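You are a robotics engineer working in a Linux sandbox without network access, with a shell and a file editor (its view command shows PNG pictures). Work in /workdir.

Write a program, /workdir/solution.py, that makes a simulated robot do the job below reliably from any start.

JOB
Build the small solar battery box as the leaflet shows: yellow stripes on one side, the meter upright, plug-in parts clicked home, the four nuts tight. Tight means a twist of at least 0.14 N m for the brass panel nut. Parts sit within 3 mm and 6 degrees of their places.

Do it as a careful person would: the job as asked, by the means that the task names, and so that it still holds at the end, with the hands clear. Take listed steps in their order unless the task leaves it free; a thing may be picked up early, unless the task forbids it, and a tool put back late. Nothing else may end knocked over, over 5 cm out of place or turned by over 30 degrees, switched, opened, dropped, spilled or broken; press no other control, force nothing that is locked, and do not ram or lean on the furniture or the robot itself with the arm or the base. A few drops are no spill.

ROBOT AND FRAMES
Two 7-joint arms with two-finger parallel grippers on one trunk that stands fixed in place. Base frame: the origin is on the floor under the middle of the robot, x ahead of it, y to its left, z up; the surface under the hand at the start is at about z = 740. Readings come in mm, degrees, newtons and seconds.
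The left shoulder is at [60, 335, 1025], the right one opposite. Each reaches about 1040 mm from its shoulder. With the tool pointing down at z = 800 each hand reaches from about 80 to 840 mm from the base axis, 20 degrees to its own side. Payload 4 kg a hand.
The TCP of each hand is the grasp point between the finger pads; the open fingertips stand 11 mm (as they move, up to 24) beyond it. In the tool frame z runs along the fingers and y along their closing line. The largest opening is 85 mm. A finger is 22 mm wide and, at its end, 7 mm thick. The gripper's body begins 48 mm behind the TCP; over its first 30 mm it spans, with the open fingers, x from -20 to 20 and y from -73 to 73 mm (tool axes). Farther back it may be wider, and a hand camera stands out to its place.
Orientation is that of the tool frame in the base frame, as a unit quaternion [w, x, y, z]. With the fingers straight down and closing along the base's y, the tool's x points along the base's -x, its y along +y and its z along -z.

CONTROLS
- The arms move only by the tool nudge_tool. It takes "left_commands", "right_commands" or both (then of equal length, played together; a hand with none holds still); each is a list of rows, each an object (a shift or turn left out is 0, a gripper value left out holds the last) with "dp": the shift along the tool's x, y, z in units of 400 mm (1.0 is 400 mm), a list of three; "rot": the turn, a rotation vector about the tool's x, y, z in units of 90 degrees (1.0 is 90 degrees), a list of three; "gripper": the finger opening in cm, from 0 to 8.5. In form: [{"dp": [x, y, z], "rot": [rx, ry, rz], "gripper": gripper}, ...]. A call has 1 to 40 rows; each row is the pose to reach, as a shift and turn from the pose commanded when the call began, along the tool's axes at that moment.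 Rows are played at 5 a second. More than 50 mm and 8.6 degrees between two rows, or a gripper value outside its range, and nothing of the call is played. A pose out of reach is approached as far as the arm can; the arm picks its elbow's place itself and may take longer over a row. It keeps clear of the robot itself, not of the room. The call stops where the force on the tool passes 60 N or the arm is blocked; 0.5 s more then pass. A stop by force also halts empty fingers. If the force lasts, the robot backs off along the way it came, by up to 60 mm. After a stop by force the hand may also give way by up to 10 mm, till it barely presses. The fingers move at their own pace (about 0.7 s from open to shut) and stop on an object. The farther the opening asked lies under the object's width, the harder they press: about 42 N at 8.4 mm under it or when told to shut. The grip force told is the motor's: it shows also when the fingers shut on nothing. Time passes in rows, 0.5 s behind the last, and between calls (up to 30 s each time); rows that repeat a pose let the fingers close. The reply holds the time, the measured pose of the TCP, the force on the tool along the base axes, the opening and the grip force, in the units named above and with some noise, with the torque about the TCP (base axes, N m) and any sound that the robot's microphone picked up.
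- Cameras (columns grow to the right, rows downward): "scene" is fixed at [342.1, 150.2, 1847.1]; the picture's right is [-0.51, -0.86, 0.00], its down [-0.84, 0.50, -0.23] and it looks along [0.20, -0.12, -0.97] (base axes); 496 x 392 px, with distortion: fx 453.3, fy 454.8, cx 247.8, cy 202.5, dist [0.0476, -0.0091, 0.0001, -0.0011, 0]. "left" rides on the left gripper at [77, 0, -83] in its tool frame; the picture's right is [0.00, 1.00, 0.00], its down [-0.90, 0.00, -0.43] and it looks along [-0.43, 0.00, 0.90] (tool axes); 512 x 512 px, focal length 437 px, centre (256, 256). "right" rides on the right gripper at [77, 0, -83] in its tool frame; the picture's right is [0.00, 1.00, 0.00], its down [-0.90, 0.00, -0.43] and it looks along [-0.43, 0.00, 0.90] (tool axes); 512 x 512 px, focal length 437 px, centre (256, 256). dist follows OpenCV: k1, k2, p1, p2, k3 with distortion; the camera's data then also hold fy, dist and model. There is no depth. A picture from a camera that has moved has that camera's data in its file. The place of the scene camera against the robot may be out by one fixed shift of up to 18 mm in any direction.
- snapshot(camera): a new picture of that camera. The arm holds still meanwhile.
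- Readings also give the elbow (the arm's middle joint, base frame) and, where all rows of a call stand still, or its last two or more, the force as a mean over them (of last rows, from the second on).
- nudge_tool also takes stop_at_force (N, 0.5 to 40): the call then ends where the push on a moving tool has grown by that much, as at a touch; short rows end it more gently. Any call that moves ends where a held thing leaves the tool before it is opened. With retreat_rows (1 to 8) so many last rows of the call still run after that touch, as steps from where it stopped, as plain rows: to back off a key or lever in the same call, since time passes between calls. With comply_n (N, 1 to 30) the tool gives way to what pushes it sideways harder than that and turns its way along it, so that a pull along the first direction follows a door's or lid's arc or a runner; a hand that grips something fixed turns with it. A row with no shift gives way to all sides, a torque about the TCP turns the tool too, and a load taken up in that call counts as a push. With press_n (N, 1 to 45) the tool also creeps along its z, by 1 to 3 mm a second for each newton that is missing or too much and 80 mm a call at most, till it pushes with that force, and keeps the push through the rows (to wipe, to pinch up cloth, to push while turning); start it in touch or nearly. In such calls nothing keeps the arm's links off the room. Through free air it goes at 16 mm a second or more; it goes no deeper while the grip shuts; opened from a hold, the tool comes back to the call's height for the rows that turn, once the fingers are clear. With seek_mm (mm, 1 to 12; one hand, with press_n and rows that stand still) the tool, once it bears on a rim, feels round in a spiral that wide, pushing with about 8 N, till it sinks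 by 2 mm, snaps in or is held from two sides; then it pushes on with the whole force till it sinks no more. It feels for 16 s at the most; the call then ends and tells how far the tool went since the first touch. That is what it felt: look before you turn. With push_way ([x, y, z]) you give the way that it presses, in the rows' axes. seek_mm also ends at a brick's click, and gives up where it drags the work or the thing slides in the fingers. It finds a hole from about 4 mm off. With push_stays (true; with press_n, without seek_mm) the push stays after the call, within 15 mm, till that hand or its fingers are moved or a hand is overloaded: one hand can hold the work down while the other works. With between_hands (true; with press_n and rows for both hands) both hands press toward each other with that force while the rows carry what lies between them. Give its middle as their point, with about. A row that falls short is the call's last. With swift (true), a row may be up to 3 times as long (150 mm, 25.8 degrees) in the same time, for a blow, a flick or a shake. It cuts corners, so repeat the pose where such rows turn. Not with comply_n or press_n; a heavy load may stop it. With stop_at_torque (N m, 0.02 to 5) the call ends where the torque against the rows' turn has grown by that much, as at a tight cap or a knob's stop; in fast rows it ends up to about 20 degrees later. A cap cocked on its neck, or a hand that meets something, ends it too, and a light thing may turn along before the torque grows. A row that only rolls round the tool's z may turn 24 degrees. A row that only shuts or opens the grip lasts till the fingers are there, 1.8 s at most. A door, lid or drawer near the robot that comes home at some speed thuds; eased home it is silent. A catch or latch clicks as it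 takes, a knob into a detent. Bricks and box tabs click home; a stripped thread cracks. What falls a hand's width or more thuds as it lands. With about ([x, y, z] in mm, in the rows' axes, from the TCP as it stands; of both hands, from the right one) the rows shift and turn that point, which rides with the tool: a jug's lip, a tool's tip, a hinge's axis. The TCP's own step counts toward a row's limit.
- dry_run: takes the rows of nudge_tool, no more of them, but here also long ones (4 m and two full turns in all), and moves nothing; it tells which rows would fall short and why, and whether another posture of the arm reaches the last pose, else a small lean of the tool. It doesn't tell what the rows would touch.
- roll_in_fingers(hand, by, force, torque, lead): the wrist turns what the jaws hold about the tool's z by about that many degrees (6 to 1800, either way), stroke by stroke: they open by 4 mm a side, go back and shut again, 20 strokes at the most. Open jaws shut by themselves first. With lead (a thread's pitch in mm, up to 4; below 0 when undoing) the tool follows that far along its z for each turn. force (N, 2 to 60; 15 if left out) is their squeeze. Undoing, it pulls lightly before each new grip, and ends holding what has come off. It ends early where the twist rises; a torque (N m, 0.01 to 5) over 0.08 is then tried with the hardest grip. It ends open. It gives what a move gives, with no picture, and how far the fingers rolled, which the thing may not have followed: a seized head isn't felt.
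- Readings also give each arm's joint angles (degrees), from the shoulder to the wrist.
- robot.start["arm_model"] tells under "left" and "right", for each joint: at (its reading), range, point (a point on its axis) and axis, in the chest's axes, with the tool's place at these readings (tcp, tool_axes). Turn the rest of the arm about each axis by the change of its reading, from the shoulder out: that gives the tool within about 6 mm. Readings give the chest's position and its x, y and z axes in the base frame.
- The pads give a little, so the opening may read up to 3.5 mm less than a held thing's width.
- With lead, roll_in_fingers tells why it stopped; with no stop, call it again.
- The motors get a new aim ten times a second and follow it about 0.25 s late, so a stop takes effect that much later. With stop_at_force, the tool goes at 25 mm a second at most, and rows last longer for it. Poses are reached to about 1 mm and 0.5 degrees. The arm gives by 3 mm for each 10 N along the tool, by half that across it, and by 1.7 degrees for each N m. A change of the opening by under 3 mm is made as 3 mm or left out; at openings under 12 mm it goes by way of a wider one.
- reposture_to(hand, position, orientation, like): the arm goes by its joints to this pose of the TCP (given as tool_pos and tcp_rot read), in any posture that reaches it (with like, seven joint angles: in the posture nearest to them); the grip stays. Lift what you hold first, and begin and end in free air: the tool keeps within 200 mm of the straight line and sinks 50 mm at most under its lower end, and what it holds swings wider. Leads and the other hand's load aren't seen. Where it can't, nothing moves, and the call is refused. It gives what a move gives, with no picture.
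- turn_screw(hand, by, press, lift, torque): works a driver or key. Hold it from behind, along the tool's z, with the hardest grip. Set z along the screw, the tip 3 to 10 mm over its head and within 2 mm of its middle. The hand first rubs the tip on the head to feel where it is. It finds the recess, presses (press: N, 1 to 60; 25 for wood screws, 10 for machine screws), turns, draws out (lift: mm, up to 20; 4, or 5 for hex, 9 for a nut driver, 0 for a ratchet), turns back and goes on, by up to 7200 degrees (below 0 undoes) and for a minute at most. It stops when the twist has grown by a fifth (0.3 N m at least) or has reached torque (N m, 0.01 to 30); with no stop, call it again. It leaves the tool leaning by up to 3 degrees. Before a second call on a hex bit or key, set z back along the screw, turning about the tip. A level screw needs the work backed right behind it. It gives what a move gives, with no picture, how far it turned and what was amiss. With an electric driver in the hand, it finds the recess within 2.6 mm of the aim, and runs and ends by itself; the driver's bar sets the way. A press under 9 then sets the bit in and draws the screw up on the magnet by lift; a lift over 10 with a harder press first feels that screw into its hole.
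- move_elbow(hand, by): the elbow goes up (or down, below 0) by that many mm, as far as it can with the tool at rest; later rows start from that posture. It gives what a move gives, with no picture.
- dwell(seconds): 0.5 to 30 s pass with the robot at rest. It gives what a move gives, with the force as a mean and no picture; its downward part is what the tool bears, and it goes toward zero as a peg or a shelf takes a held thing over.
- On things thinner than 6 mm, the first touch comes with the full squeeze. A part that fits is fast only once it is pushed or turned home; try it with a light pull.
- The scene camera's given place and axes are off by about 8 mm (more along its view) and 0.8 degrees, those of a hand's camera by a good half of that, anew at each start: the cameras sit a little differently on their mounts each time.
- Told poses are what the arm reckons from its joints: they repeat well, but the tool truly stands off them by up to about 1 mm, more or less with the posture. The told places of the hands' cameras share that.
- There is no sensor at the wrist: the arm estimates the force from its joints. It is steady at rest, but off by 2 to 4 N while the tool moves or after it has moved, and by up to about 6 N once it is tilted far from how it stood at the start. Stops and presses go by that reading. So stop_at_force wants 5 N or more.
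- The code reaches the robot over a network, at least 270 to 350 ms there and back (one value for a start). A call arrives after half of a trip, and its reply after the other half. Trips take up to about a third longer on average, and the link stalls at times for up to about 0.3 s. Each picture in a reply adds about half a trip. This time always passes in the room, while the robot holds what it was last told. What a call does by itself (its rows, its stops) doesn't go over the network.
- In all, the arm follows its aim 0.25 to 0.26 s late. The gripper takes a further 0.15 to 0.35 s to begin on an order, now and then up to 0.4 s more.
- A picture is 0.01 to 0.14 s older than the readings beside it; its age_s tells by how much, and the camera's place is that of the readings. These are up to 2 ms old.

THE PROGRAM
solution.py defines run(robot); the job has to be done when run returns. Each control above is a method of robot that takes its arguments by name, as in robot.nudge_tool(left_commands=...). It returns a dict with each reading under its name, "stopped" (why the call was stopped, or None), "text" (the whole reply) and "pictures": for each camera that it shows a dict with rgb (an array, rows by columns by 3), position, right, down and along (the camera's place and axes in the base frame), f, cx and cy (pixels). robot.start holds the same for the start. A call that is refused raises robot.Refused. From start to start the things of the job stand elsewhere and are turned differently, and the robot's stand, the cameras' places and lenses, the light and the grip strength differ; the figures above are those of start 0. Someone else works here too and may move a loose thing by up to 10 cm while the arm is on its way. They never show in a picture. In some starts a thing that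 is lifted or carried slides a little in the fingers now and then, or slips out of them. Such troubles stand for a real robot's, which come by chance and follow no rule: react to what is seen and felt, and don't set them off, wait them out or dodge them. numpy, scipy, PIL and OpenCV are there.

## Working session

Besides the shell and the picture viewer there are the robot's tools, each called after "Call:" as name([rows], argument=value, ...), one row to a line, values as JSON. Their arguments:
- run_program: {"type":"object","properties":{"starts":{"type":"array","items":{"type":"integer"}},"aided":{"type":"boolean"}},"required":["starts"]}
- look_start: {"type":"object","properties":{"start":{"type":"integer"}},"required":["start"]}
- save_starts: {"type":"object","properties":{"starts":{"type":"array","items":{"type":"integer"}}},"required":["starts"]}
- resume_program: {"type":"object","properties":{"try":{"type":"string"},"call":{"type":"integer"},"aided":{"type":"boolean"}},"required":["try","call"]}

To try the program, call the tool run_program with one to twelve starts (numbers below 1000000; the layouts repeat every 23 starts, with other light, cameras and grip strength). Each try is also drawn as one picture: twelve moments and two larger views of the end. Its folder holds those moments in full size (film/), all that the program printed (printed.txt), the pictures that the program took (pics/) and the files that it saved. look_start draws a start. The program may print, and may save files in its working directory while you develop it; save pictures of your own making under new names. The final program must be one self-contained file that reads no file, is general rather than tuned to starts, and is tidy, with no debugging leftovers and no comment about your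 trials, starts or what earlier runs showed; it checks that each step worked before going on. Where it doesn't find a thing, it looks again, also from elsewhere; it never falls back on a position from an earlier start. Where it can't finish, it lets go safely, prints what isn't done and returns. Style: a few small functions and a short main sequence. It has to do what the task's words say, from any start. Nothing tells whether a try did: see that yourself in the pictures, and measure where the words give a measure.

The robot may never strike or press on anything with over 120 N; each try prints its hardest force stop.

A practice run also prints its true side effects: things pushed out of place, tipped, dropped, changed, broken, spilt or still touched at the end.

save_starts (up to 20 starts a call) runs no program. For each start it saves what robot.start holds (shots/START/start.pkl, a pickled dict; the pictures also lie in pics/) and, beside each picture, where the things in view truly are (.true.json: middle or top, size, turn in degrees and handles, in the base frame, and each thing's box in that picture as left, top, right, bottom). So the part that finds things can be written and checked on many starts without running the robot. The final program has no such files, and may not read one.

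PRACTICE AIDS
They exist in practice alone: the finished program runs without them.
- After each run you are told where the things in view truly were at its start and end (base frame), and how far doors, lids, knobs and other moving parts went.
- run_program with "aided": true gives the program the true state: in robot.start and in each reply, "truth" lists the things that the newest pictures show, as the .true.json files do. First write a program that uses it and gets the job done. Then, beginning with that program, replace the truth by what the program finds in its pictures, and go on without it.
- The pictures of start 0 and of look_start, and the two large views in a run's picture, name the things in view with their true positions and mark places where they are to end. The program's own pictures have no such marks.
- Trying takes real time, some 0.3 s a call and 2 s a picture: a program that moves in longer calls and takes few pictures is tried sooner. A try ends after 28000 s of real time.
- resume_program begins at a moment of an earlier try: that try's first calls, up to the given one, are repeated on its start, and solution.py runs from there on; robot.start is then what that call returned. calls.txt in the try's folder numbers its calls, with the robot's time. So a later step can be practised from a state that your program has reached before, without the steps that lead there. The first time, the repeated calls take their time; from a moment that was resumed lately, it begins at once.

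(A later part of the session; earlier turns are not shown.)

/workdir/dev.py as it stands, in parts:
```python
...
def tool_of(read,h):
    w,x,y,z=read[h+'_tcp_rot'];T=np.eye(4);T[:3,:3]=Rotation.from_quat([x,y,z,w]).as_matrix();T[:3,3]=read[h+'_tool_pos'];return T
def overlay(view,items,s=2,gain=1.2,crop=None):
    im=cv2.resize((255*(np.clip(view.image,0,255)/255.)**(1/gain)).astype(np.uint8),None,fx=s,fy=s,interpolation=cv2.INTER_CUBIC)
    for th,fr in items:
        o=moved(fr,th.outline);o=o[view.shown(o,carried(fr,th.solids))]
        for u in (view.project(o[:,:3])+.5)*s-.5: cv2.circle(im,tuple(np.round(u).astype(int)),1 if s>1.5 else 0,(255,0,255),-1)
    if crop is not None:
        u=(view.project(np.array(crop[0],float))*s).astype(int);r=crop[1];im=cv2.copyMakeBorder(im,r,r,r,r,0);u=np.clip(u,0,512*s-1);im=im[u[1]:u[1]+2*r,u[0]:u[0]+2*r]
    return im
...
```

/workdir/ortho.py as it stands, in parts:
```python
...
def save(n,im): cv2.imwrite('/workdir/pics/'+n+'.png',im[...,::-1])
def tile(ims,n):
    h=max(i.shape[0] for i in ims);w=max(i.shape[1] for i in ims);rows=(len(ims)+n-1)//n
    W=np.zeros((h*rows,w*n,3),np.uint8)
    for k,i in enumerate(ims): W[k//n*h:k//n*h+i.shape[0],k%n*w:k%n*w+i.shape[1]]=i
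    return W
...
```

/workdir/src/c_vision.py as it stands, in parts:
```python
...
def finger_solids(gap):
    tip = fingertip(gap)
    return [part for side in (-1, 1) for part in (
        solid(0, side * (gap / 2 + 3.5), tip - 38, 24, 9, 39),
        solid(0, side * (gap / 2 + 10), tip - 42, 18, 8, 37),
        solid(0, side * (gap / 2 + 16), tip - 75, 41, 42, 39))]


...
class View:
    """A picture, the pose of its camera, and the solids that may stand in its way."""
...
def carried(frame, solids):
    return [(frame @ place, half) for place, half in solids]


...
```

```bash
cd /workdir && ls && cat src/a_geometry.py src/b_models.py
```

```text
ba.py
ba2.py
ba3.py
dev.py
geo.py
he.pkl
hef.pkl
lib0.py
lst.py
m1.py
m2.py
m3.py
m4.py
m5.py
meas.py
mkviews.py
mounts.pkl
ortho.py
pics
runs
shots
solution.py
src
start0
t1.py
tail.py
views0.pkl
"""Builds the small solar battery box in the order of its leaflet.

Lengths are in mm, angles in degrees. A pose is a 4 x 4 matrix. The frame of a thing has x to
the right and y to the back as the leaflet shows it, and its origin in the face that it rests on.
"""
from dataclasses import dataclass, field

import cv2
import numpy as np
from numpy.linalg import inv, norm
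from scipy.optimize import least_squares
from scipy.spatial.transform import Rotation

TABLE = 740.0


class Failed(Exception):
    """A step could not be done."""


# ---------------------------------------------------------------- poses

def pose(x=0.0, y=0.0, z=0.0, yaw=0.0):
    return motion([x, y, z, 0, 0, yaw])


def motion(twist):
    """The pose made of a shift and a rotation vector."""
    out = np.eye(4)
    out[:3, :3] = Rotation.from_rotvec(twist[3:], degrees=True).as_matrix()
    out[:3, 3] = twist[:3]
    return out


def twist_of(frame):
    return np.r_[frame[:3, 3], Rotation.from_matrix(frame[:3, :3]).as_rotvec(degrees=True)]


def apply(frame, points):
    return np.asarray(points, float) @ frame[:3, :3].T + frame[:3, 3]


def yaw_of(frame):
    """The turn about the vertical, taken from the y axis, so that a lean about y leaves it alone."""
    return np.degrees(np.arctan2(-frame[0, 1], frame[1, 1]))


def tilt_of(frame):
    return np.degrees(np.arccos(np.clip(frame[2, 2], -1, 1)))


def raised(frame, height):
    return pose(z=height) @ frame


def wrapped(angle, middle=0.0):
    return (angle - middle + 180) % 360 - 180 + middle


# ---------------------------------------------------------------- what the things look like
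# An outline has one row for each sample of an edge: its point, its direction, and the side
# from which it can be seen.

UP = (0, 0, 1)


def line(start, end, facing=UP, step=3.0):
    start, end = np.array(start, float), np.array(end, float)
    length = norm(end - start)
    way, margin = (end - start) / length, min(1.5, length / 4)
    along = np.linspace(margin, length - margin, max(2, int(length / step)))
    return np.array([[*(start + s * way), *way, *facing] for s in along])


def rect(x, y, z, width, depth, outward=0, step=3.0):
    """A level rectangle, seen from above (outward 0), only on its near side (1) or far side (-1)."""
    corners = [(x + a * width / 2, y + b * depth / 2, z) for a, b in ((-1, -1), (1, -1), (1, 1), (-1, 1))]
    normals = np.array([(0, -1, 0), (1, 0, 0), (0, 1, 0), (-1, 0, 0)])
    return np.vstack([line(corners[k], corners[(k + 1) % 4], outward * normals[k] if outward else UP, step)
                      for k in range(4)])


def ring(x, y, z, diameter, outward=0, step=2.0):
    angle = np.linspace(0, 2 * np.pi, max(12, int(np.pi * diameter / step)), endpoint=False)
    radial = np.c_[np.cos(angle), np.sin(angle), 0 * angle]
    facing = outward * radial if outward else np.tile(UP, (len(angle), 1))
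    return np.c_[[x, y, z] + radial * diameter / 2, np.cross(UP, radial), facing]


def block(width, depth, height, bevel=0.3, step=2.0):
    """The silhouette of a box."""
    return np.vstack([rect(0, 0, height - bevel, width - 2 * bevel, depth - 2 * bevel, -1, step),
                      rect(0, 0, bevel, width - 2 * bevel, depth - 2 * bevel, 1, step)])


def drum(diameter, height, bevel=0.3):
    """The silhouette of a cylinder."""
    return np.vstack([ring(0, 0, height - bevel, diameter - 2 * bevel, -1),
                      ring(0, 0, bevel, diameter - 2 * bevel, 1)])


def moved(frame, outline):
    turn = frame[:3, :3].T
    return np.c_[apply(frame, outline[:, :3]), outline[:, 3:6] @ turn, outline[:, 6:] @ turn]


def solid(x, y, bottom, width, depth, height):
    """A box that hides what lies behind it: its pose and half its size."""
    return pose(x, y, bottom + height / 2), np.array([width, depth, height]) / 2


@dataclass(eq=False)
class Thing:
    name: str
    size: tuple                                   # width, depth, height above the face it rests on
    outline: np.ndarray
    colours: list = field(default_factory=list)   # (colour, x, y, z) of telling spots
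    solids: list = field(default_factory=list)
    peg: float = 0.0                              # how far it goes into its seat
    stock: tuple = None                           # where it stands on the tray
    seat: tuple = None                            # where it belongs, in the housing's frame
    turns: tuple = (0,)                           # turns that fit its seat as well; () if all do
    closings: tuple = (0,)                        # finger directions with room at the seat: 0 is along x
    at: np.ndarray = None                         # pose when last seen
    fitted: bool = False


RIM, BOARD, LID, TRAY_TOP = 76.0, 30.0, 80.0, 18.0
STUDS = [(97, 57), (-97, -57), (-97, 57), (97, -57)]
LABELS = [(-42, 18, 30), (3, 18, 30), (46, 19, 20), (66, -10, 26), (94, -10, 18),
          (-40, -19, 38), (16, -20, 34), (54, -21, 34)]
HOLES = [(-42, 44, 28.6), (46, 44, 28.6), (66, 4, 10.6), (93, 4, 10.6),
         (-40, -40, 16.6), (16, -40, 16.6), (54, -40, 16.6)] + [(x, y, 6) for x, y in STUDS]


def housing_model():
    board = [(31, -6, 5.2, 19.2), (31, -43, 5.2, 19.2), (40, -6, 2, 15), (40, -43, 2, 15),
             (60, 36, 30.6, 6.6), (83, -14, 14.6, 10.6)]
    outline = [rect(0, 0, RIM - 0.4, 219.2, 139.2, -1, step=7), rect(0, 0, RIM - 0.4, 219.2, 139.2, 1, step=14),
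               line((22, -64, BOARD), (22, 64, BOARD), step=6)]
    outline += [rect(x, y, BOARD, width, depth, step=2) for x, y, width, depth in board]
    outline += [rect(x, -35, 55.8, 13.4, 13.4) for x in (-76, -4)]
    solids = [solid(0, y, 0, 219, 2, RIM - 2) for y in (-68, 68)] + [solid(x, 0, 0, 2, 139, RIM - 2) for x in (-108, 108)]
    solids += [solid(x, y, 0, 17, 17, RIM - 2) for x, y in STUDS]
    colours = [('green', x, y, BOARD) for x in (50, 70) for y in (-30, 10, 55)] + [('red', -76, -39, 56)]
    return Thing('housing', (220, 140, RIM), np.vstack(outline), colours, solids)


def panel_model():
    outline = [rect(0, -63, 4.1, 160.2, 7.2, step=5), rect(0, 0, 3.8, 219.6, 139.6, -1, step=10),
               rect(3, 44, 4, 13.6, 19.6)]
    outline += [rect(x, y, 4.1, width + 0.2, 7.2) for x, y, width in LABELS]
    outline += [ring(x, y, 4, diameter, step=4) for x, y, diameter in HOLES]
    colours = [('yellow', x, -63, 4) for x in (-60, 0, 60)] + [('green', x, 30, 4) for x in (-80, 80)]
    return Thing('panel', (220, 140, 4), np.vstack(outline), colours, [solid(0, 0, 4, 83, 14, 30)],
                 peg=10, seat=(0, 0, RIM), closings=(90,))


def battery_model():
    outline = [block(97, 43, 52, 0.5, step=4), rect(-36, -12, 52.2, 18, 17, step=2), rect(36, -12, 52.2, 18, 17, step=2)]
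    colours = [('red', x, -8, 52) for x in (-41, -36, -31)] + [('grey', x, 8, 52) for x in (-30, 0, 30)]
    return Thing('battery', (97, 43, 52), np.vstack(outline), colours, peg=8, seat=(-40, 17, 4), closings=(90,))


def link_model(name, colour, x):
    outline = [block(14, 54, 15), rect(0, 0, 15, 6.5, 2, step=1.5)]
    if colour == 'red':
        outline.append(rect(0, 0, 15, 2, 6.5, step=1.5))
    colours = [(colour, 0, y, 15) for y in (-22, -10, 10, 22)]
    return Thing(name, (14, 54, 15), np.vstack(outline), colours, peg=6, seat=(x, -15, 56), turns=(0, 180))


def insert_model(name, colour, size, outline, peg, stock, seat, turns, closings=(0,)):
    spots = [(colour, side * size[0] / 3, 0, size[2]) for side in (-1, 1)]
    return Thing(name, size, np.vstack(outline), spots, [], peg, (*stock, TRAY_TOP), seat, turns, closings)


def kit():
    """All parts of the box, in the order of the leaflet."""
    dial = ring(0, 0, 11, 31.2)
    meter = [drum(37, 11, 0.6), dial[dial[:, 1] > -4], line((-14, -5, 11), (14, -5, 11), step=1.5)]
    usb = [drum(35, 11, 0.6)] + [rect(0, y, 11, 14.8, 6, step=1.5) for y in (-4.5, 4.5)]
    rocker = [block(17, 24, 11), rect(0, 0, 13.5, 11.6, 19, -1, step=2)]
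    jack = [drum(22, 12, 0.5), ring(0, 0, 12, 10.2, step=1.2)]
    lamp = [drum(13, 12), ring(0, 0, 13.5, 8, -1)]
    nut = [drum(19.6, 13.6), ring(0, 0, 13.6, 5.3)]
    fuse = [block(6, 19, 17.5, 0.2, step=1.5)]
    half, any_way = (0, 180), ()
    parts = [
        battery_model(), link_model('black link', 'grey', -4), link_model('red link', 'red', -76),
        insert_model('relay', 'grey', (24, 24, 25), [block(24, 24, 25)], 8, (110, 173), (83, -14, BOARD), (0,), (90,)),
        insert_model('controller', 'blue', (50, 24, 28), [block(50, 24, 28)], 8, (-70, 110), (60, 36, BOARD), (0,), (0, 90)),
        insert_model('orange fuse', 'orange', (6, 19, 17.5), fuse, 7, (-90, 54), (40, -43, BOARD), half),
        insert_model('purple fuse', 'purple', (6, 19, 17.5), fuse, 7, (30, 54), (40, -6, BOARD), half),
        panel_model()]
    parts += [insert_model(f'nut {k + 1}', 'yellow', (20, 20, 14), nut, 10, (x, 0), (*stud, LID), any_way, (0, 90))
              for k, (x, stud) in enumerate(zip((30, -30, -90, 90), STUDS))]
    parts += [
        insert_model('usb socket', 'teal', (35, 35, 11), usb, 12, (-15, 173), (46, 44, LID), (0,)),
        insert_model('rocker', 'red', (17, 24, 14), rocker, 12, (52, 173), (3, 44, LID), (0,)),
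        insert_model('meter', 'grey', (37, 37, 11), meter, 12, (-85, 173), (-42, 44, LID), (0,)),
        insert_model('white jack', 'grey', (22, 22, 12), jack, 12, (11, 114), (54, -40, LID), any_way, (0, 90)),
        insert_model('black jack', 'grey', (22, 22, 12), jack, 12, (118, 114), (16, -40, LID), any_way, (90,)),
        insert_model('yellow jack', 'yellow', (22, 22, 12), jack, 12, (64, 114), (-40, -40, LID), any_way, (0, 90)),
        insert_model('blue lamp', 'blue', (13, 13, 14), lamp, 12, (-30, 54), (93, 4, LID), any_way, (90,)),
        insert_model('green lamp', 'green', (13, 13, 14), lamp, 12, (90, 54), (66, 4, LID), any_way, (90,))]
    return {part.name: part for part in parts}


def tray_model(parts):
    """The tray with the parts that still stand on it."""
    stocked = [part for part in parts if part.stock]
    outline = [rect(10, 88, TRAY_TOP, 260, 224, step=8)] + [moved(pose(*part.stock), part.outline) for part in stocked]
    return Thing('tray', (260, 224, TRAY_TOP), np.vstack(outline), [('wood', x, y, TRAY_TOP) for x in (-60, 60) for y in (25, 145)])
```

```bash
cd /workdir && cat src/c_vision.py && cat dev.py && cat t1.py && cat lib0.py
```

```text
# ---------------------------------------------------------------- seeing

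CAMERA = motion([77, 0, -83, 0, -25.5, 0]) @ pose(yaw=90)
HUES = {'red': (-18, 14), 'orange': (12, 34), 'wood': (20, 50), 'yellow': (32, 62), 'green': (65, 170),
        'teal': (165, 200), 'blue': (200, 250), 'purple': (250, 310)}


def fingertip(gap):
    """How far the fingertips stand beyond the TCP at this opening."""
    return np.sqrt(57.5 ** 2 - (gap / 2 - 5.7) ** 2) - 32.8


def finger_solids(gap):
    tip = fingertip(gap)
    return [part for side in (-1, 1) for part in (
        solid(0, side * (gap / 2 + 3.5), tip - 38, 24, 9, 39),
        solid(0, side * (gap / 2 + 10), tip - 42, 18, 8, 37),
        solid(0, side * (gap / 2 + 16), tip - 75, 41, 42, 39))]


def pad_outline(gap):
    """The edges of both finger pads, in the tool's frame."""
    tip, edges, seen = fingertip(gap), [], (1, 0, 0)
    for side in (-1, 1):
        face, inner, outer = (side * (gap / 2 + offset) for offset in (0.15, 1.62, 6.75))
        edges += [line((11.2, y, tip - 35), (11.2, y, tip - 5), seen, 2.5) for y in (inner, outer)]
        edges += [line((11.2, inner, z), (11.2, outer, z), seen, 0.8) for z in (tip - 3.3, tip - 37.5)]
        edges.append(line((-10.73, face, tip - 35), (-10.73, face, tip - 6), seen, 2.5))
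        if gap > 40:
            edges.append(line((-7, face, tip), (7, face, tip), seen, 1.4))
    return np.vstack(edges)


class View:
    """A picture, the pose of its camera, and the solids that may stand in its way."""

    def __init__(self, picture, camera, solids=()):
        self.image = cv2.GaussianBlur(picture['rgb'].astype(np.float32), (0, 0), 0.7)
        self.focal, self.centre = picture['f'], np.array([picture['cx'], picture['cy']]) - 0.5
        self.camera, self.solids = camera, list(solids)

    def project(self, points):
        local = (points - self.camera[:3, 3]) @ self.camera[:3, :3]
        return local[..., :2] / np.maximum(local[..., 2:], 1.0) * self.focal + self.centre

    def sample(self, pixels):
        pixels = pixels.astype(np.float32)
        return cv2.remap(self.image, pixels[..., 0], pixels[..., 1], cv2.INTER_CUBIC, borderMode=cv2.BORDER_REPLICATE)

    def in_sight(self, points, solids=()):
        """Which points lie in the picture with no solid in front of them."""
        pixels = self.project(points)
        clear = (pixels > 5).all(1) & (pixels < np.array(self.image.shape[1::-1]) - 6).all(1)
        for frame, half in self.solids + list(solids):
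            back = inv(frame)
            eye = apply(back, self.camera[:3, 3])
            way = apply(back, points) - eye + 1e-9
            near, far = (-np.sign(way) * half - eye) / way, (np.sign(way) * half - eye) / way
            clear &= (near.max(1) > far.min(1)) | (near.max(1) > 0.995)
        return clear

    def shown(self, outline, solids=()):
        """The samples of an outline that can be seen from here."""
        facing = ((self.camera[:3, 3] - outline[:, :3]) * outline[:, 6:]).sum(1) > 0
        return facing & self.in_sight(outline[:, :3], solids)

    def edges(self, outline, reach):
        """For each sample: the nearest clear edge across it, its normal, and a weight."""
        pixels = self.project(outline[:, :3])
        along = self.project(outline[:, :3] + 0.1 * outline[:, 3:6]) - pixels
        along /= norm(along, axis=1, keepdims=True) + 1e-12
        across = along[:, ::-1] * [1, -1]
        steps = np.arange(-reach - 1, reach + 1.01, 0.5)
        profile = np.mean([self.sample((pixels + side * along)[:, None] + across[:, None] * steps[:, None])
                           for side in (-1.2, 0, 1.2)], 0)
        slope, steps = norm(profile[:, 2:] - profile[:, :-2], axis=2), steps[2:-2]
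        before, here, after = slope[:, :-2], slope[:, 1:-1], slope[:, 2:]
        merit = here * (here > before) * (here >= after) * np.exp(-0.5 * (steps / reach) ** 2)
        best = np.arange(len(pixels)), merit.argmax(1)
        bend = np.minimum(before[best] - 2 * here[best] + after[best], -1e-6)
        offset = steps[best[1]] + np.clip(0.25 * (before[best] - after[best]) / bend, -0.25, 0.25)
        weight = np.clip((merit[best] - 3) / 8, 0, 1)
        return pixels + across * offset[:, None], across, weight

    def has_colour(self, colour, pixels):
        hue, saturation, _ = np.moveaxis(cv2.cvtColor(np.clip(self.sample(pixels), 0, 255), cv2.COLOR_RGB2HSV), -1, 0)
        if colour == 'grey':
            return saturation < 0.35
        low, high = HUES[colour]
        return ((hue - low) % 360 < high - low) & (saturation > (0.15 if colour == 'green' else 0.3))


def carried(frame, solids):
    return [(frame @ place, half) for place, half in solids]


LEVEL = (5, 5, 1.5, 0, 0, 5)


def fit(view, thing, guess, slack=LEVEL, reaches=(6, 4, 2.5, 1.5)):
    """Fits the thing's outline to the picture's edges. Returns its pose and the share of edges found.

    slack tells how far each shift and turn, in the thing's own axes, may be off; 0 holds it fixed.
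    """
    slack = np.array(slack, float)
    free, twist, share = slack > 0, np.zeros(6), 0.0

    def misses(values):
        twist[free] = values
        gaps = ((view.project(apply(guess @ motion(twist), points)) - found) * across).sum(1) * weight
        return np.r_[gaps / (1 + (3 * gaps / reach) ** 2) ** 0.4, values / slack[free]]

    for reach in reaches:
        frame = guess @ motion(twist)
        outline = moved(frame, thing.outline)
        shown = view.shown(outline, carried(frame, thing.solids))
        if shown.sum() < 12:
            return guess, 0.0
        points = thing.outline[shown, :3]
        found, across, weight = view.edges(outline[shown], reach)
        twist[free] = least_squares(misses, twist[free]).x
        gaps = ((view.project(apply(guess @ motion(twist), points)) - found) * across).sum(1)
        share = np.mean((abs(gaps) < 1.2) & (weight > 0.1))
    return guess @ motion(twist), share


def colour_share(view, thing, frame):
    """The share of the thing's telling spots that have their colour, of those in sight."""
    spots = apply(frame, [spot[1:] for spot in thing.colours])
    seen = view.in_sight(spots, carried(frame, thing.solids))
    hits = [view.has_colour(spot[0], view.project(point)[None, None])[0, 0] for spot, point in zip(thing.colours, spots)]
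    return np.mean(np.array(hits)[seen]) if seen.any() else 0.0


def edge_map(view, xs, ys, z, cell):
    """The picture laid out on the level z: each edge as a complex number of twice its direction."""
    grid = np.stack(np.broadcast_arrays(xs[:, None], ys[None, :], z), -1)
    image = np.sqrt(np.clip(view.sample(view.project(grid)), 0, 255) + 8)
    image = cv2.GaussianBlur(image, (0, 0), 0.7)
    slope = cv2.Sobel(image, -1, 0, 1) + 1j * cv2.Sobel(image, -1, 1, 0)
    energy = (abs(slope) ** 2).sum(2)
    doubled = -(slope ** 2).sum(2) / (energy + 12) * view.in_sight(grid.reshape(-1, 3)).reshape(energy.shape)
    return doubled[::cell, ::cell].astype(np.complex64)


def search(view, thing, middle, radius, yaws=None, count=4):
    """The likeliest poses of a thing that stands upright within radius of the middle."""
    span = norm(thing.outline[:, :2], axis=1).max()
    cell = float(np.clip(span / 25, 0.8, 3.0))
    pad, size = int(span / cell) + 2, 2 * int(radius / cell) + 1
    axis = (np.arange(2 * (size + 2 * pad)) / 2 - pad - size // 2) * cell
    xs, ys = middle[0] + axis, middle[1] + axis
    outline = thing.outline[thing.outline[:, 2] > 2]
    outline = outline[::1 + len(outline) // 160]
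    levels = np.round(outline[:, 2] / 3) * 3
    maps = {z: edge_map(view, xs, ys, middle[2] + z, 2) for z in set(levels)}
    tints = {}
    for colour, _, _, z in thing.colours:
        grid = np.stack(np.broadcast_arrays(xs[::2, None], ys[None, ::2], middle[2] + z), -1)
        tints[colour, z] = view.has_colour(colour, view.project(grid)).astype(np.float32)

    def window(layer, point):
        i, j = np.round(point[:2] / cell).astype(int) + pad
        return layer[i:i + size, j:j + size]

    if yaws is None:
        yaws = np.arange(0, 360 / len(thing.turns), np.degrees(1.5 * cell / span)) if thing.turns else [0]
    ranked = []
    for yaw in yaws:
        turned = moved(pose(yaw=yaw), outline)
        score = sum(window(maps[z], row) * np.complex64((row[3] - 1j * row[4]) ** 2) for z, row in zip(levels, turned)).real
        tint = sum(window(tints[spot[0], spot[3]], apply(pose(yaw=yaw), spot[1:])) for spot in thing.colours)
        score = score * (0.25 + tint / len(thing.colours))
        for _ in range(count if len(yaws) < count else 1):
            i, j = np.unravel_index(score.argmax(), score.shape)
            ranked.append((score[i, j], pose(xs[2 * (i + pad)], ys[2 * (j + pad)], middle[2], yaw)))
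            score[max(i - 4, 0):i + 5, max(j - 4, 0):j + 5] = 0
    best = []
    for _, frame in sorted(ranked, key=lambda entry: -entry[0]):
        steps = [twist_of(inv(other) @ frame) for other in best]
        if len(best) < count and all(norm(step[:2]) > 3 * cell or abs(step[5]) > 20 for step in steps):
            best.append(frame)
    return best


def camera_mount(shots):
    """The camera's true pose on the tool, from (opening, picture) pairs that show the finger pads."""
    twist = np.zeros(6)
    views = [(pad_outline(gap), View(picture, CAMERA)) for gap, picture in shots]

    def mount(values):
        return pose(*values[:3]) @ CAMERA @ motion([0, 0, 0, *values[3:]])

    def misses(values):
        gaps = []
        for (outline, view), (found, across, weight) in zip(views, edges):
            view.camera = mount(values)
            gaps.append(((view.project(outline[:, :3]) - found) * across).sum(1) * weight)
        return np.concatenate(gaps)

    def support(shift):
        total = 0.0
        for outline, view in views:
            view.camera = mount([*shift, 0, 0, 0])
            total += view.edges(outline, 2)[2].sum()
        return total

    for step in (2.0, 0.7):
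        offsets = np.arange(-6, 7) * step if step > 1 else np.arange(-3, 4) * step
        twist[:3] = max((twist[:3] + [x, y, z] for x in offsets for y in offsets for z in offsets), key=support)
    for reach in (5, 4, 3, 2, 1.5):
        edges = []
        for outline, view in views:
            view.camera = mount(twist)
            edges.append(view.edges(outline, reach))
        twist = least_squares(misses, twist, loss='cauchy', f_scale=reach / 4).x
    gaps = misses(twist)
    return mount(twist), np.mean((abs(gaps) < 0.8) & (gaps != 0))


import pickle,glob,time,json,sys
for f in sorted(glob.glob('/workdir/src/[a-c]_*.py')): exec(open(f).read())
np.set_printoptions(precision=2,suppress=True,linewidth=170)
def tool_of(read,h):
    w,x,y,z=read[h+'_tcp_rot'];T=np.eye(4);T[:3,:3]=Rotation.from_quat([x,y,z,w]).as_matrix();T[:3,3]=read[h+'_tool_pos'];return T
def overlay(view,items,s=2,gain=1.2,crop=None):
    im=cv2.resize((255*(np.clip(view.image,0,255)/255.)**(1/gain)).astype(np.uint8),None,fx=s,fy=s,interpolation=cv2.INTER_CUBIC)
    for th,fr in items:
        o=moved(fr,th.outline);o=o[view.shown(o,carried(fr,th.solids))]
        for u in (view.project(o[:,:3])+.5)*s-.5: cv2.circle(im,tuple(np.round(u).astype(int)),1 if s>1.5 else 0,(255,0,255),-1)
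    if crop is not None:
        u=(view.project(np.array(crop[0],float))*s).astype(int);r=crop[1];im=cv2.copyMakeBorder(im,r,r,r,r,0);u=np.clip(u,0,512*s-1);im=im[u[1]:u[1]+2*r,u[0]:u[0]+2*r]
    return im
from ortho import save,tile
from dev import *
HE=pickle.load(open('he.pkl','rb'));HF=pickle.load(open('hef.pkl','rb'));out={};D=[]
for (run,h),x in HE.items():
    shots=[]
    for f in sorted(glob.glob(f'{run}/{h[0]}*_fing.pkl')+glob.glob(f'{run}/{h[0]}*_open.pkl')):
        d=pickle.load(open(f,'rb'));shots.append((d['read'][h+'_finger_gap'],d['pictures'][h]))
    t=time.time();M,sh=camera_mount(shots);out[run,h]=M
    y=np.r_[M[:3,3]-[77,0,-83.2],twist_of(M@inv(CAMERA))[3:]];D.append(y-x)
    print(run,h,y,y-HF[run,h],round(sh,2),round(time.time()-t,1))
print(np.mean(D,0),np.std(D,0))
pickle.dump(out,open('mounts.pkl','wb'))
import numpy as np, pickle, time
from scipy.spatial.transform import Rotation as Rot
def rotm(q): return Rot.from_quat([q[1],q[2],q[3],q[0]]).as_matrix()
def down(yaw=0,pitch=0):
    """tool pointing down, turned by yaw about base z, tip leaned forward by pitch"""
    return (Rot.from_euler('z',yaw,degrees=True)*Rot.from_euler('y',180-pitch,degrees=True)).as_matrix()
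class Arm:
    def __init__(s,robot,hand):
        s.r=robot;s.h=hand;s.last=robot.start;s.p=s.pos();s.R=s.rot();s.n=0
    def pos(s): return np.array(s.last[s.h+'_tool_pos'],float)
    def rot(s): return rotm(s.last[s.h+'_tcp_rot'])
    def rows(s,p,R,grip=None,step=40,astep=8):
        dp=s.R.T@(np.array(p,float)-s.p);rv=Rot.from_matrix(s.R.T@R).as_rotvec(degrees=True)
        n=max(1,int(np.ceil(max(np.linalg.norm(dp)/step,np.linalg.norm(rv)/astep))))
        rows=[{'dp':list(dp*k/n/400),'rot':list(rv*k/n/90)} for k in range(1,n+1)]
        if grip is not None:
            for r in rows:r['gripper']=grip/10
        return rows
    def go(s,p,R=None,grip=None,step=40,hold=0,**kw):
        R=s.R if R is None else R
        rows=s.rows(p,R,grip,step);rows+=rows[-1:]*hold
        s.last=s.r.nudge_tool(**{s.h+'_commands':rows},**kw)
        if s.last['stopped'] or 'out of reach' in s.last['text']: print([l for l in s.last['text'].split('\n') if 'reach' in l]);s.p=s.pos();s.R=s.rot()
        else: s.p=np.array(p,float);s.R=R
        if 0:print(s.h,'go',np.round(p,1),'err',np.round(s.pos()-p,1),np.round(Rot.from_matrix(s.rot()@R.T).as_rotvec(degrees=True),2),'F',s.last[s.h+'_wrist_force'],'t',s.last['time'],s.last['stopped'],list(s.last.get('pictures',{})))
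        return s.last
    def snap(s,name):
        r=s.r.snapshot(camera=s.h)
        r['read']={k:v for k,v in s.last.items() if k not in('pictures','arm_model')}
        p=r['pictures'][s.h];print(name,'cam in tool',np.round(s.rot().T@(p['position']-s.pos()),2),s.last[s.h+'_joint angles'])
        pickle.dump(r,open(f'{name}.pkl','wb'))
        return r
    def camto(s,target,dist,R):
        al=R@np.array([-0.43,0,0.903]);c=np.array(target)-al*dist
        return c-R@np.array([77,0,-83.])
```

View /workdir/start0/pics/000_scene.png

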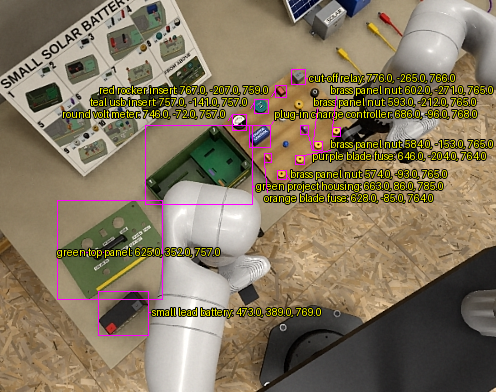

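```bash
cd /workdir && ls pics | head -80; ls runs runs/009_start1; cat tail.py; cat ortho.py; cat shots/0/pics/000_scene.true.json | head -c 3000
```

```text
all.png
m.png
m2.png
row0.png
row1.png
row2.png
runs:
002_start1
004_start0
005_start0
006_start0
007_start0
008_start0
009_start1
009_start11
009_start16
009_start2
009_start22
009_start5

runs/009_start1:
calls.txt
film
film.png
l00_open.pkl
l01_fing.pkl
l02_fing.pkl
l03_over.pkl
l04_over.pkl
l05_over.pkl
l06_panel.pkl
l07_panel.pkl
l08_bat.pkl
l09_links.pkl
l10_hous.pkl
l11_hous.pkl
l12_hous.pkl
pics
printed.txt
r13_open.pkl
r14_fing.pkl
r15_fing.pkl
r16_over.pkl
r17_over.pkl
r18_over.pkl
r19_tray.pkl
r20_tray.pkl
r21_tray.pkl
r22_tray.pkl
r23_tray.pkl
solution.py
def Rz(a): return Rot.from_euler('z',a,degrees=True).as_matrix()
def ori(yaw,lean=0,toward=12):
    return Rot.from_rotvec(-lean*np.array([-np.sin(np.radians(toward)),np.cos(np.radians(toward)),0]),degrees=True).as_matrix()@down(yaw)
def run(robot):
    import io,contextlib
    with contextlib.redirect_stdout(io.StringIO()): run2(robot)
def run2(robot):
    L=Arm(robot,'left');Rr=Arm(robot,'right')
    tr=robot.start['truth'];tr=tr['things'] if isinstance(tr,dict) else tr
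    T={t['name']:t for t in tr}
    ex=np.array([.208,-.978,0]);ey=np.array([.978,.208,0]);ez=np.array([0,0,1.])
    n=[0]
    def shot(A,tag):
        A.snap(f'{A.h[0]}{n[0]:02d}_{tag}');n[0]+=1
    def xy(k): return np.r_[T[k]['centre'][:2],740.]
    H=xy('green project housing');P=xy('green top panel');B=xy('small lead battery');C=xy('plug-in charge controller')
    Rr.go([420,-330,1000],down(-60))
    for g in (85,45,15):
        L.go([420,330,1000],down(60),grip=g,hold=3);shot(L,'fing' if g<85 else 'open')
    L.go(P-60*ey+220*ez,down(12),grip=85,hold=1);shot(L,'over')
    L.go(P-60*ey+220*ez,down(102),hold=1);shot(L,'over')
    L.go(P-60*ey+220*ez,down(192),hold=1);shot(L,'over')
    L.go(P+130*ez,down(192),hold=1);shot(L,'panel')
    L.go(P+100*ez,down(102),hold=1);shot(L,'panel')
    L.go(B+120*ez,down(102),hold=1);shot(L,'bat')
    L.go(B+190*ez+170*ex,down(102),hold=1);shot(L,'links')
    L.go(H-40*ex+17*ey+150*ez,down(102),hold=1);shot(L,'hous')
    L.go(H-40*ex-15*ey+140*ez,down(192),hold=1);shot(L,'hous')
    L.go(H+40*ex-25*ey+140*ez,ori(192,10),hold=1);shot(L,'hous')
    L.go([420,330,1000],down(120))
    for g in (85,45,15):
        Rr.go([420,-330,1000],down(-60),grip=g,hold=3);shot(Rr,'fing' if g<85 else 'open')
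    for y in (-10,-90,-168):
        Rr.go(C+80*ex-100*ey+220*ez,down(y),grip=85,hold=1);shot(Rr,'over')
    Rr.go(C+80*ex-110*ey+100*ez,down(-168),hold=1);shot(Rr,'tray')
    Rr.go(C+100*ez,ori(-168,12),hold=1);shot(Rr,'tray')
    Rr.go(C+150*ex+63*ey+100*ez,ori(-168,22),hold=1);shot(Rr,'tray')
    Rr.go(C+63*ey+100*ez,ori(-168,25),hold=1);shot(Rr,'tray')
    Rr.go(C+100*ex-56*ey+100*ez,down(-168),hold=1);shot(Rr,'tray')
import pickle,numpy as np,cv2
from scipy.spatial.transform import Rotation as Rot
F=437.3
def pose(x,y,z,yaw): return Rot.from_euler('z',yaw,degrees=True).as_matrix(),np.array([x,y,z],float)
def proj(v,P):
    q=(P-v['c'])@v['R'];return q[...,:2]/q[...,2:]*F+255.5
def ortho(v,T,box,z,s=5,grid=10,gain=1.,plane='xy'):
    x0,x1,y0,y1=box
    X,Y=np.meshgrid(np.arange(x0,x1,1/s),np.arange(y1,y0,-1/s));Z=np.full_like(X,z)
    P=np.stack({'xy':[X,Y,Z],'xz':[X,Z,Y],'yz':[Z,X,Y]}[plane],-1)@T[0].T+T[1]
    uv=proj(v,P).astype(np.float32)
    im=cv2.remap(v['rgb'],uv[...,0],uv[...,1],cv2.INTER_CUBIC)
    im=(255*(im/255.)**(1/gain)).astype(np.uint8).copy()
    if grid:
        o=im.copy()
        for x in np.arange(np.ceil(x0/grid)*grid,x1,grid):
            u=int(round((x-x0)*s));cv2.line(o,(u,0),(u,im.shape[0]),(0,255,255),1);cv2.putText(im,'%d'%x,(u+2,10),0,.35,(255,255,0))
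        for y in np.arange(np.ceil(y0/grid)*grid,y1,grid):
            u=int(round((y1-y)*s));cv2.line(o,(0,u),(im.shape[1],u),(0,255,255),1);cv2.putText(im,'%d'%y,(0,u-2),0,.35,(255,255,0))
        im=cv2.addWeighted(im,.75,o,.25,0)
    return im
def save(n,im): cv2.imwrite('/workdir/pics/'+n+'.png',im[...,::-1])
def tile(ims,n):
    h=max(i.shape[0] for i in ims);w=max(i.shape[1] for i in ims);rows=(len(ims)+n-1)//n
    W=np.zeros((h*rows,w*n,3),np.uint8)
    for k,i in enumerate(ims): W[k//n*h:k//n*h+i.shape[0],k%n*w:k%n*w+i.shape[1]]=i
    return W
def zscan(vs,T,box,zs):
    out=[]
    for z in zs:
        I=[]
        for v in vs:
            g=ortho(v,T,box,z,3,0).astype(np.float32);g=np.log(g+10);g=cv2.GaussianBlur(g,(0,0),1)-cv2.GaussianBlur(g,(0,0),4);I.append(g/np.linalg.norm(g))
        out.append(np.linalg.norm(np.mean(I,0))**2)
    k=np.argmax(out);return round(float(zs[k]),2),round(float(out[k]),2)
{"time_s": 0.0, "things": [{"name": "green project housing", "centre": [663.0, 86.0, 785.0], "size": [220.0, 140.0, 90.0], "yaw": -78.0, "tilt": 0, "foot_top_z": [740.0, 830.0], "box": [145, 125, 252, 204]}, {"name": "small lead battery", "centre": [473.0, 389.0, 769.0], "size": [97.0, 43.0, 58.0], "yaw": -78.0, "tilt": 0, "foot_top_z": [740.0, 798.0], "box": [98, 291, 148, 335]}, {"name": "green top panel", "centre": [625.0, 352.0, 757.0], "size": [220.0, 140.0, 34.0], "yaw": -84.0, "tilt": 0, "foot_top_z": [740.0, 774.0], "handles": [[625.0, 352.0, 767.0]], "box": [57, 200, 162, 299]}, {"name": "red terminal link", "centre": [449.0, 296.0, 747.0], "size": [14.0, 54.0, 15.0], "yaw": -148.0, "tilt": 0, "foot_top_z": [740.0, 755.0]}, {"name": "black terminal link", "centre": [512.0, 230.0, 747.0], "size": [14.0, 54.0, 15.0], "yaw": 106.0, "tilt": 0, "foot_top_z":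 [740.0, 755.0]}, {"name": "plug-in charge controller", "centre": [686.0, -96.0, 768.0], "size": [50.0, 24.0, 36.0], "yaw": -81.0, "tilt": 0, "foot_top_z": [750.0, 786.0], "box": [249, 125, 270, 147]}, {"name": "cut-off relay", "centre": [776.0, -265.0, 766.0], "size": [24.0, 24.0, 33.0], "yaw": -81.0, "tilt": 0, "foot_top_z": [750.0, 783.0], "box": [291, 69, 305, 84]}, {"name": "purple blade fuse", "centre": [646.0, -204.0, 764.0], "size": [6.0, 19.0, 24.0], "yaw": -81.0, "tilt": 0, "foot_top_z": [751.0, 776.0], "box": [300, 125, 308, 134]}, {"name": "orange blade fuse", "centre": [628.0, -85.0, 764.0], "size": [6.0, 19.0, 24.0], "yaw": -81.0, "tilt": 0, "foot_top_z": [751.0, 776.0], "box": [264, 153, 271, 162]}, {"name": "brass panel nut", "centre": [574.0, -93.0, 765.0], "size": [20.0, 20.0, 14.0], "yaw": -81.0, "tilt": 0, "foot_top_z": [758.0, 772.0], "box": [277, 170, 286, 179]}, {"name": "brass panel nut", "centre": [584.0, -153.0, 765.0], "size": [20.0, 20.0, 14.0], "yaw": -81.0, "tilt": 0, "foot_top_z": [758.0, 772.0], "box": [295, 155, 304, 164]}, {"name": "brass panel nut", "centre": [593.0, -212.0, 765.0], "size": [20.0, 20.0, 14.0], "yaw": -81.0, "tilt": 0, "foot_top_z": [758.0, 772.0], "box": [313, 141, 322, 150]}, {"name": "brass panel nut", "centre": [602.0, -271.0, 765.0], "size": [20.0, 20.0, 14.0], "yaw": -81.0, "tilt": 0, "foot_top_z": [758.0, 772.0], "box": [332, 127, 340, 136]}, {"name": "round volt meter", "centre": [746.0, -72.0, 757.0], "size": [37.0, 37.0, 23.0], "yaw": -81.0, "tilt": 0, "foot_top_z": [746.0, 769.0], "box": [232, 114, 246, 130]}, {"name": "teal usb insert", "centre": [757.0, -141.0, 757.0], "size": [35.0, 35.0, 23.0], "yaw": -81.0, "tilt": 0, "foot_top_z": [746.0, 769.0], "box": [254, 99, 268, 113]}, {"name": "red rocker insert",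 "centre": [767.0, -207.0, 759.0], "size": [17.0, 24.0, 26.0], "yaw": -81.0, "tilt": 0, "foot_top_z": [746.0, 772.0], "box": [275, 85, 286, 97]}]}
```

```bash
cd /workdir && cat > t2.py <<'EOF'
from dev import *
M=pickle.load(open('mounts.pkl','rb'))
def load(run,name):
    f=glob.glob(f'{run}/{name}*.pkl')[0];d=pickle.load(open(f,'rb'));h='left' if name[0]=='l' else 'right'
    T=tool_of(d['read'],h)
    return View(d['pictures'][h],T@M[run,h],carried(T,finger_solids(d['read'][h+'_finger_gap'])))
def truth(s):
    out={}
    for f in glob.glob(f'shots/{s}/pics/*.true.json'):
        for t in json.load(open(f))['things']: out[t['name']]=t
    return out
if __name__=='__main__':
    print(list(M)[:3])
    ims=[]
    run='runs/009_start1'
    for n in ['l03','l04','l05','l06','l08','l09','l10','l11','r16','r18','r19','r21']:
        v=load(run,n);ims.append(cv2.resize(overlay(v,[],1),(384,384)))
    save('m',tile(ims,4))
EOF
python3 t2.py
```

```text
[('runs/009_start1', 'left'), ('runs/009_start1', 'right'), ('runs/009_start11', 'left')]
```

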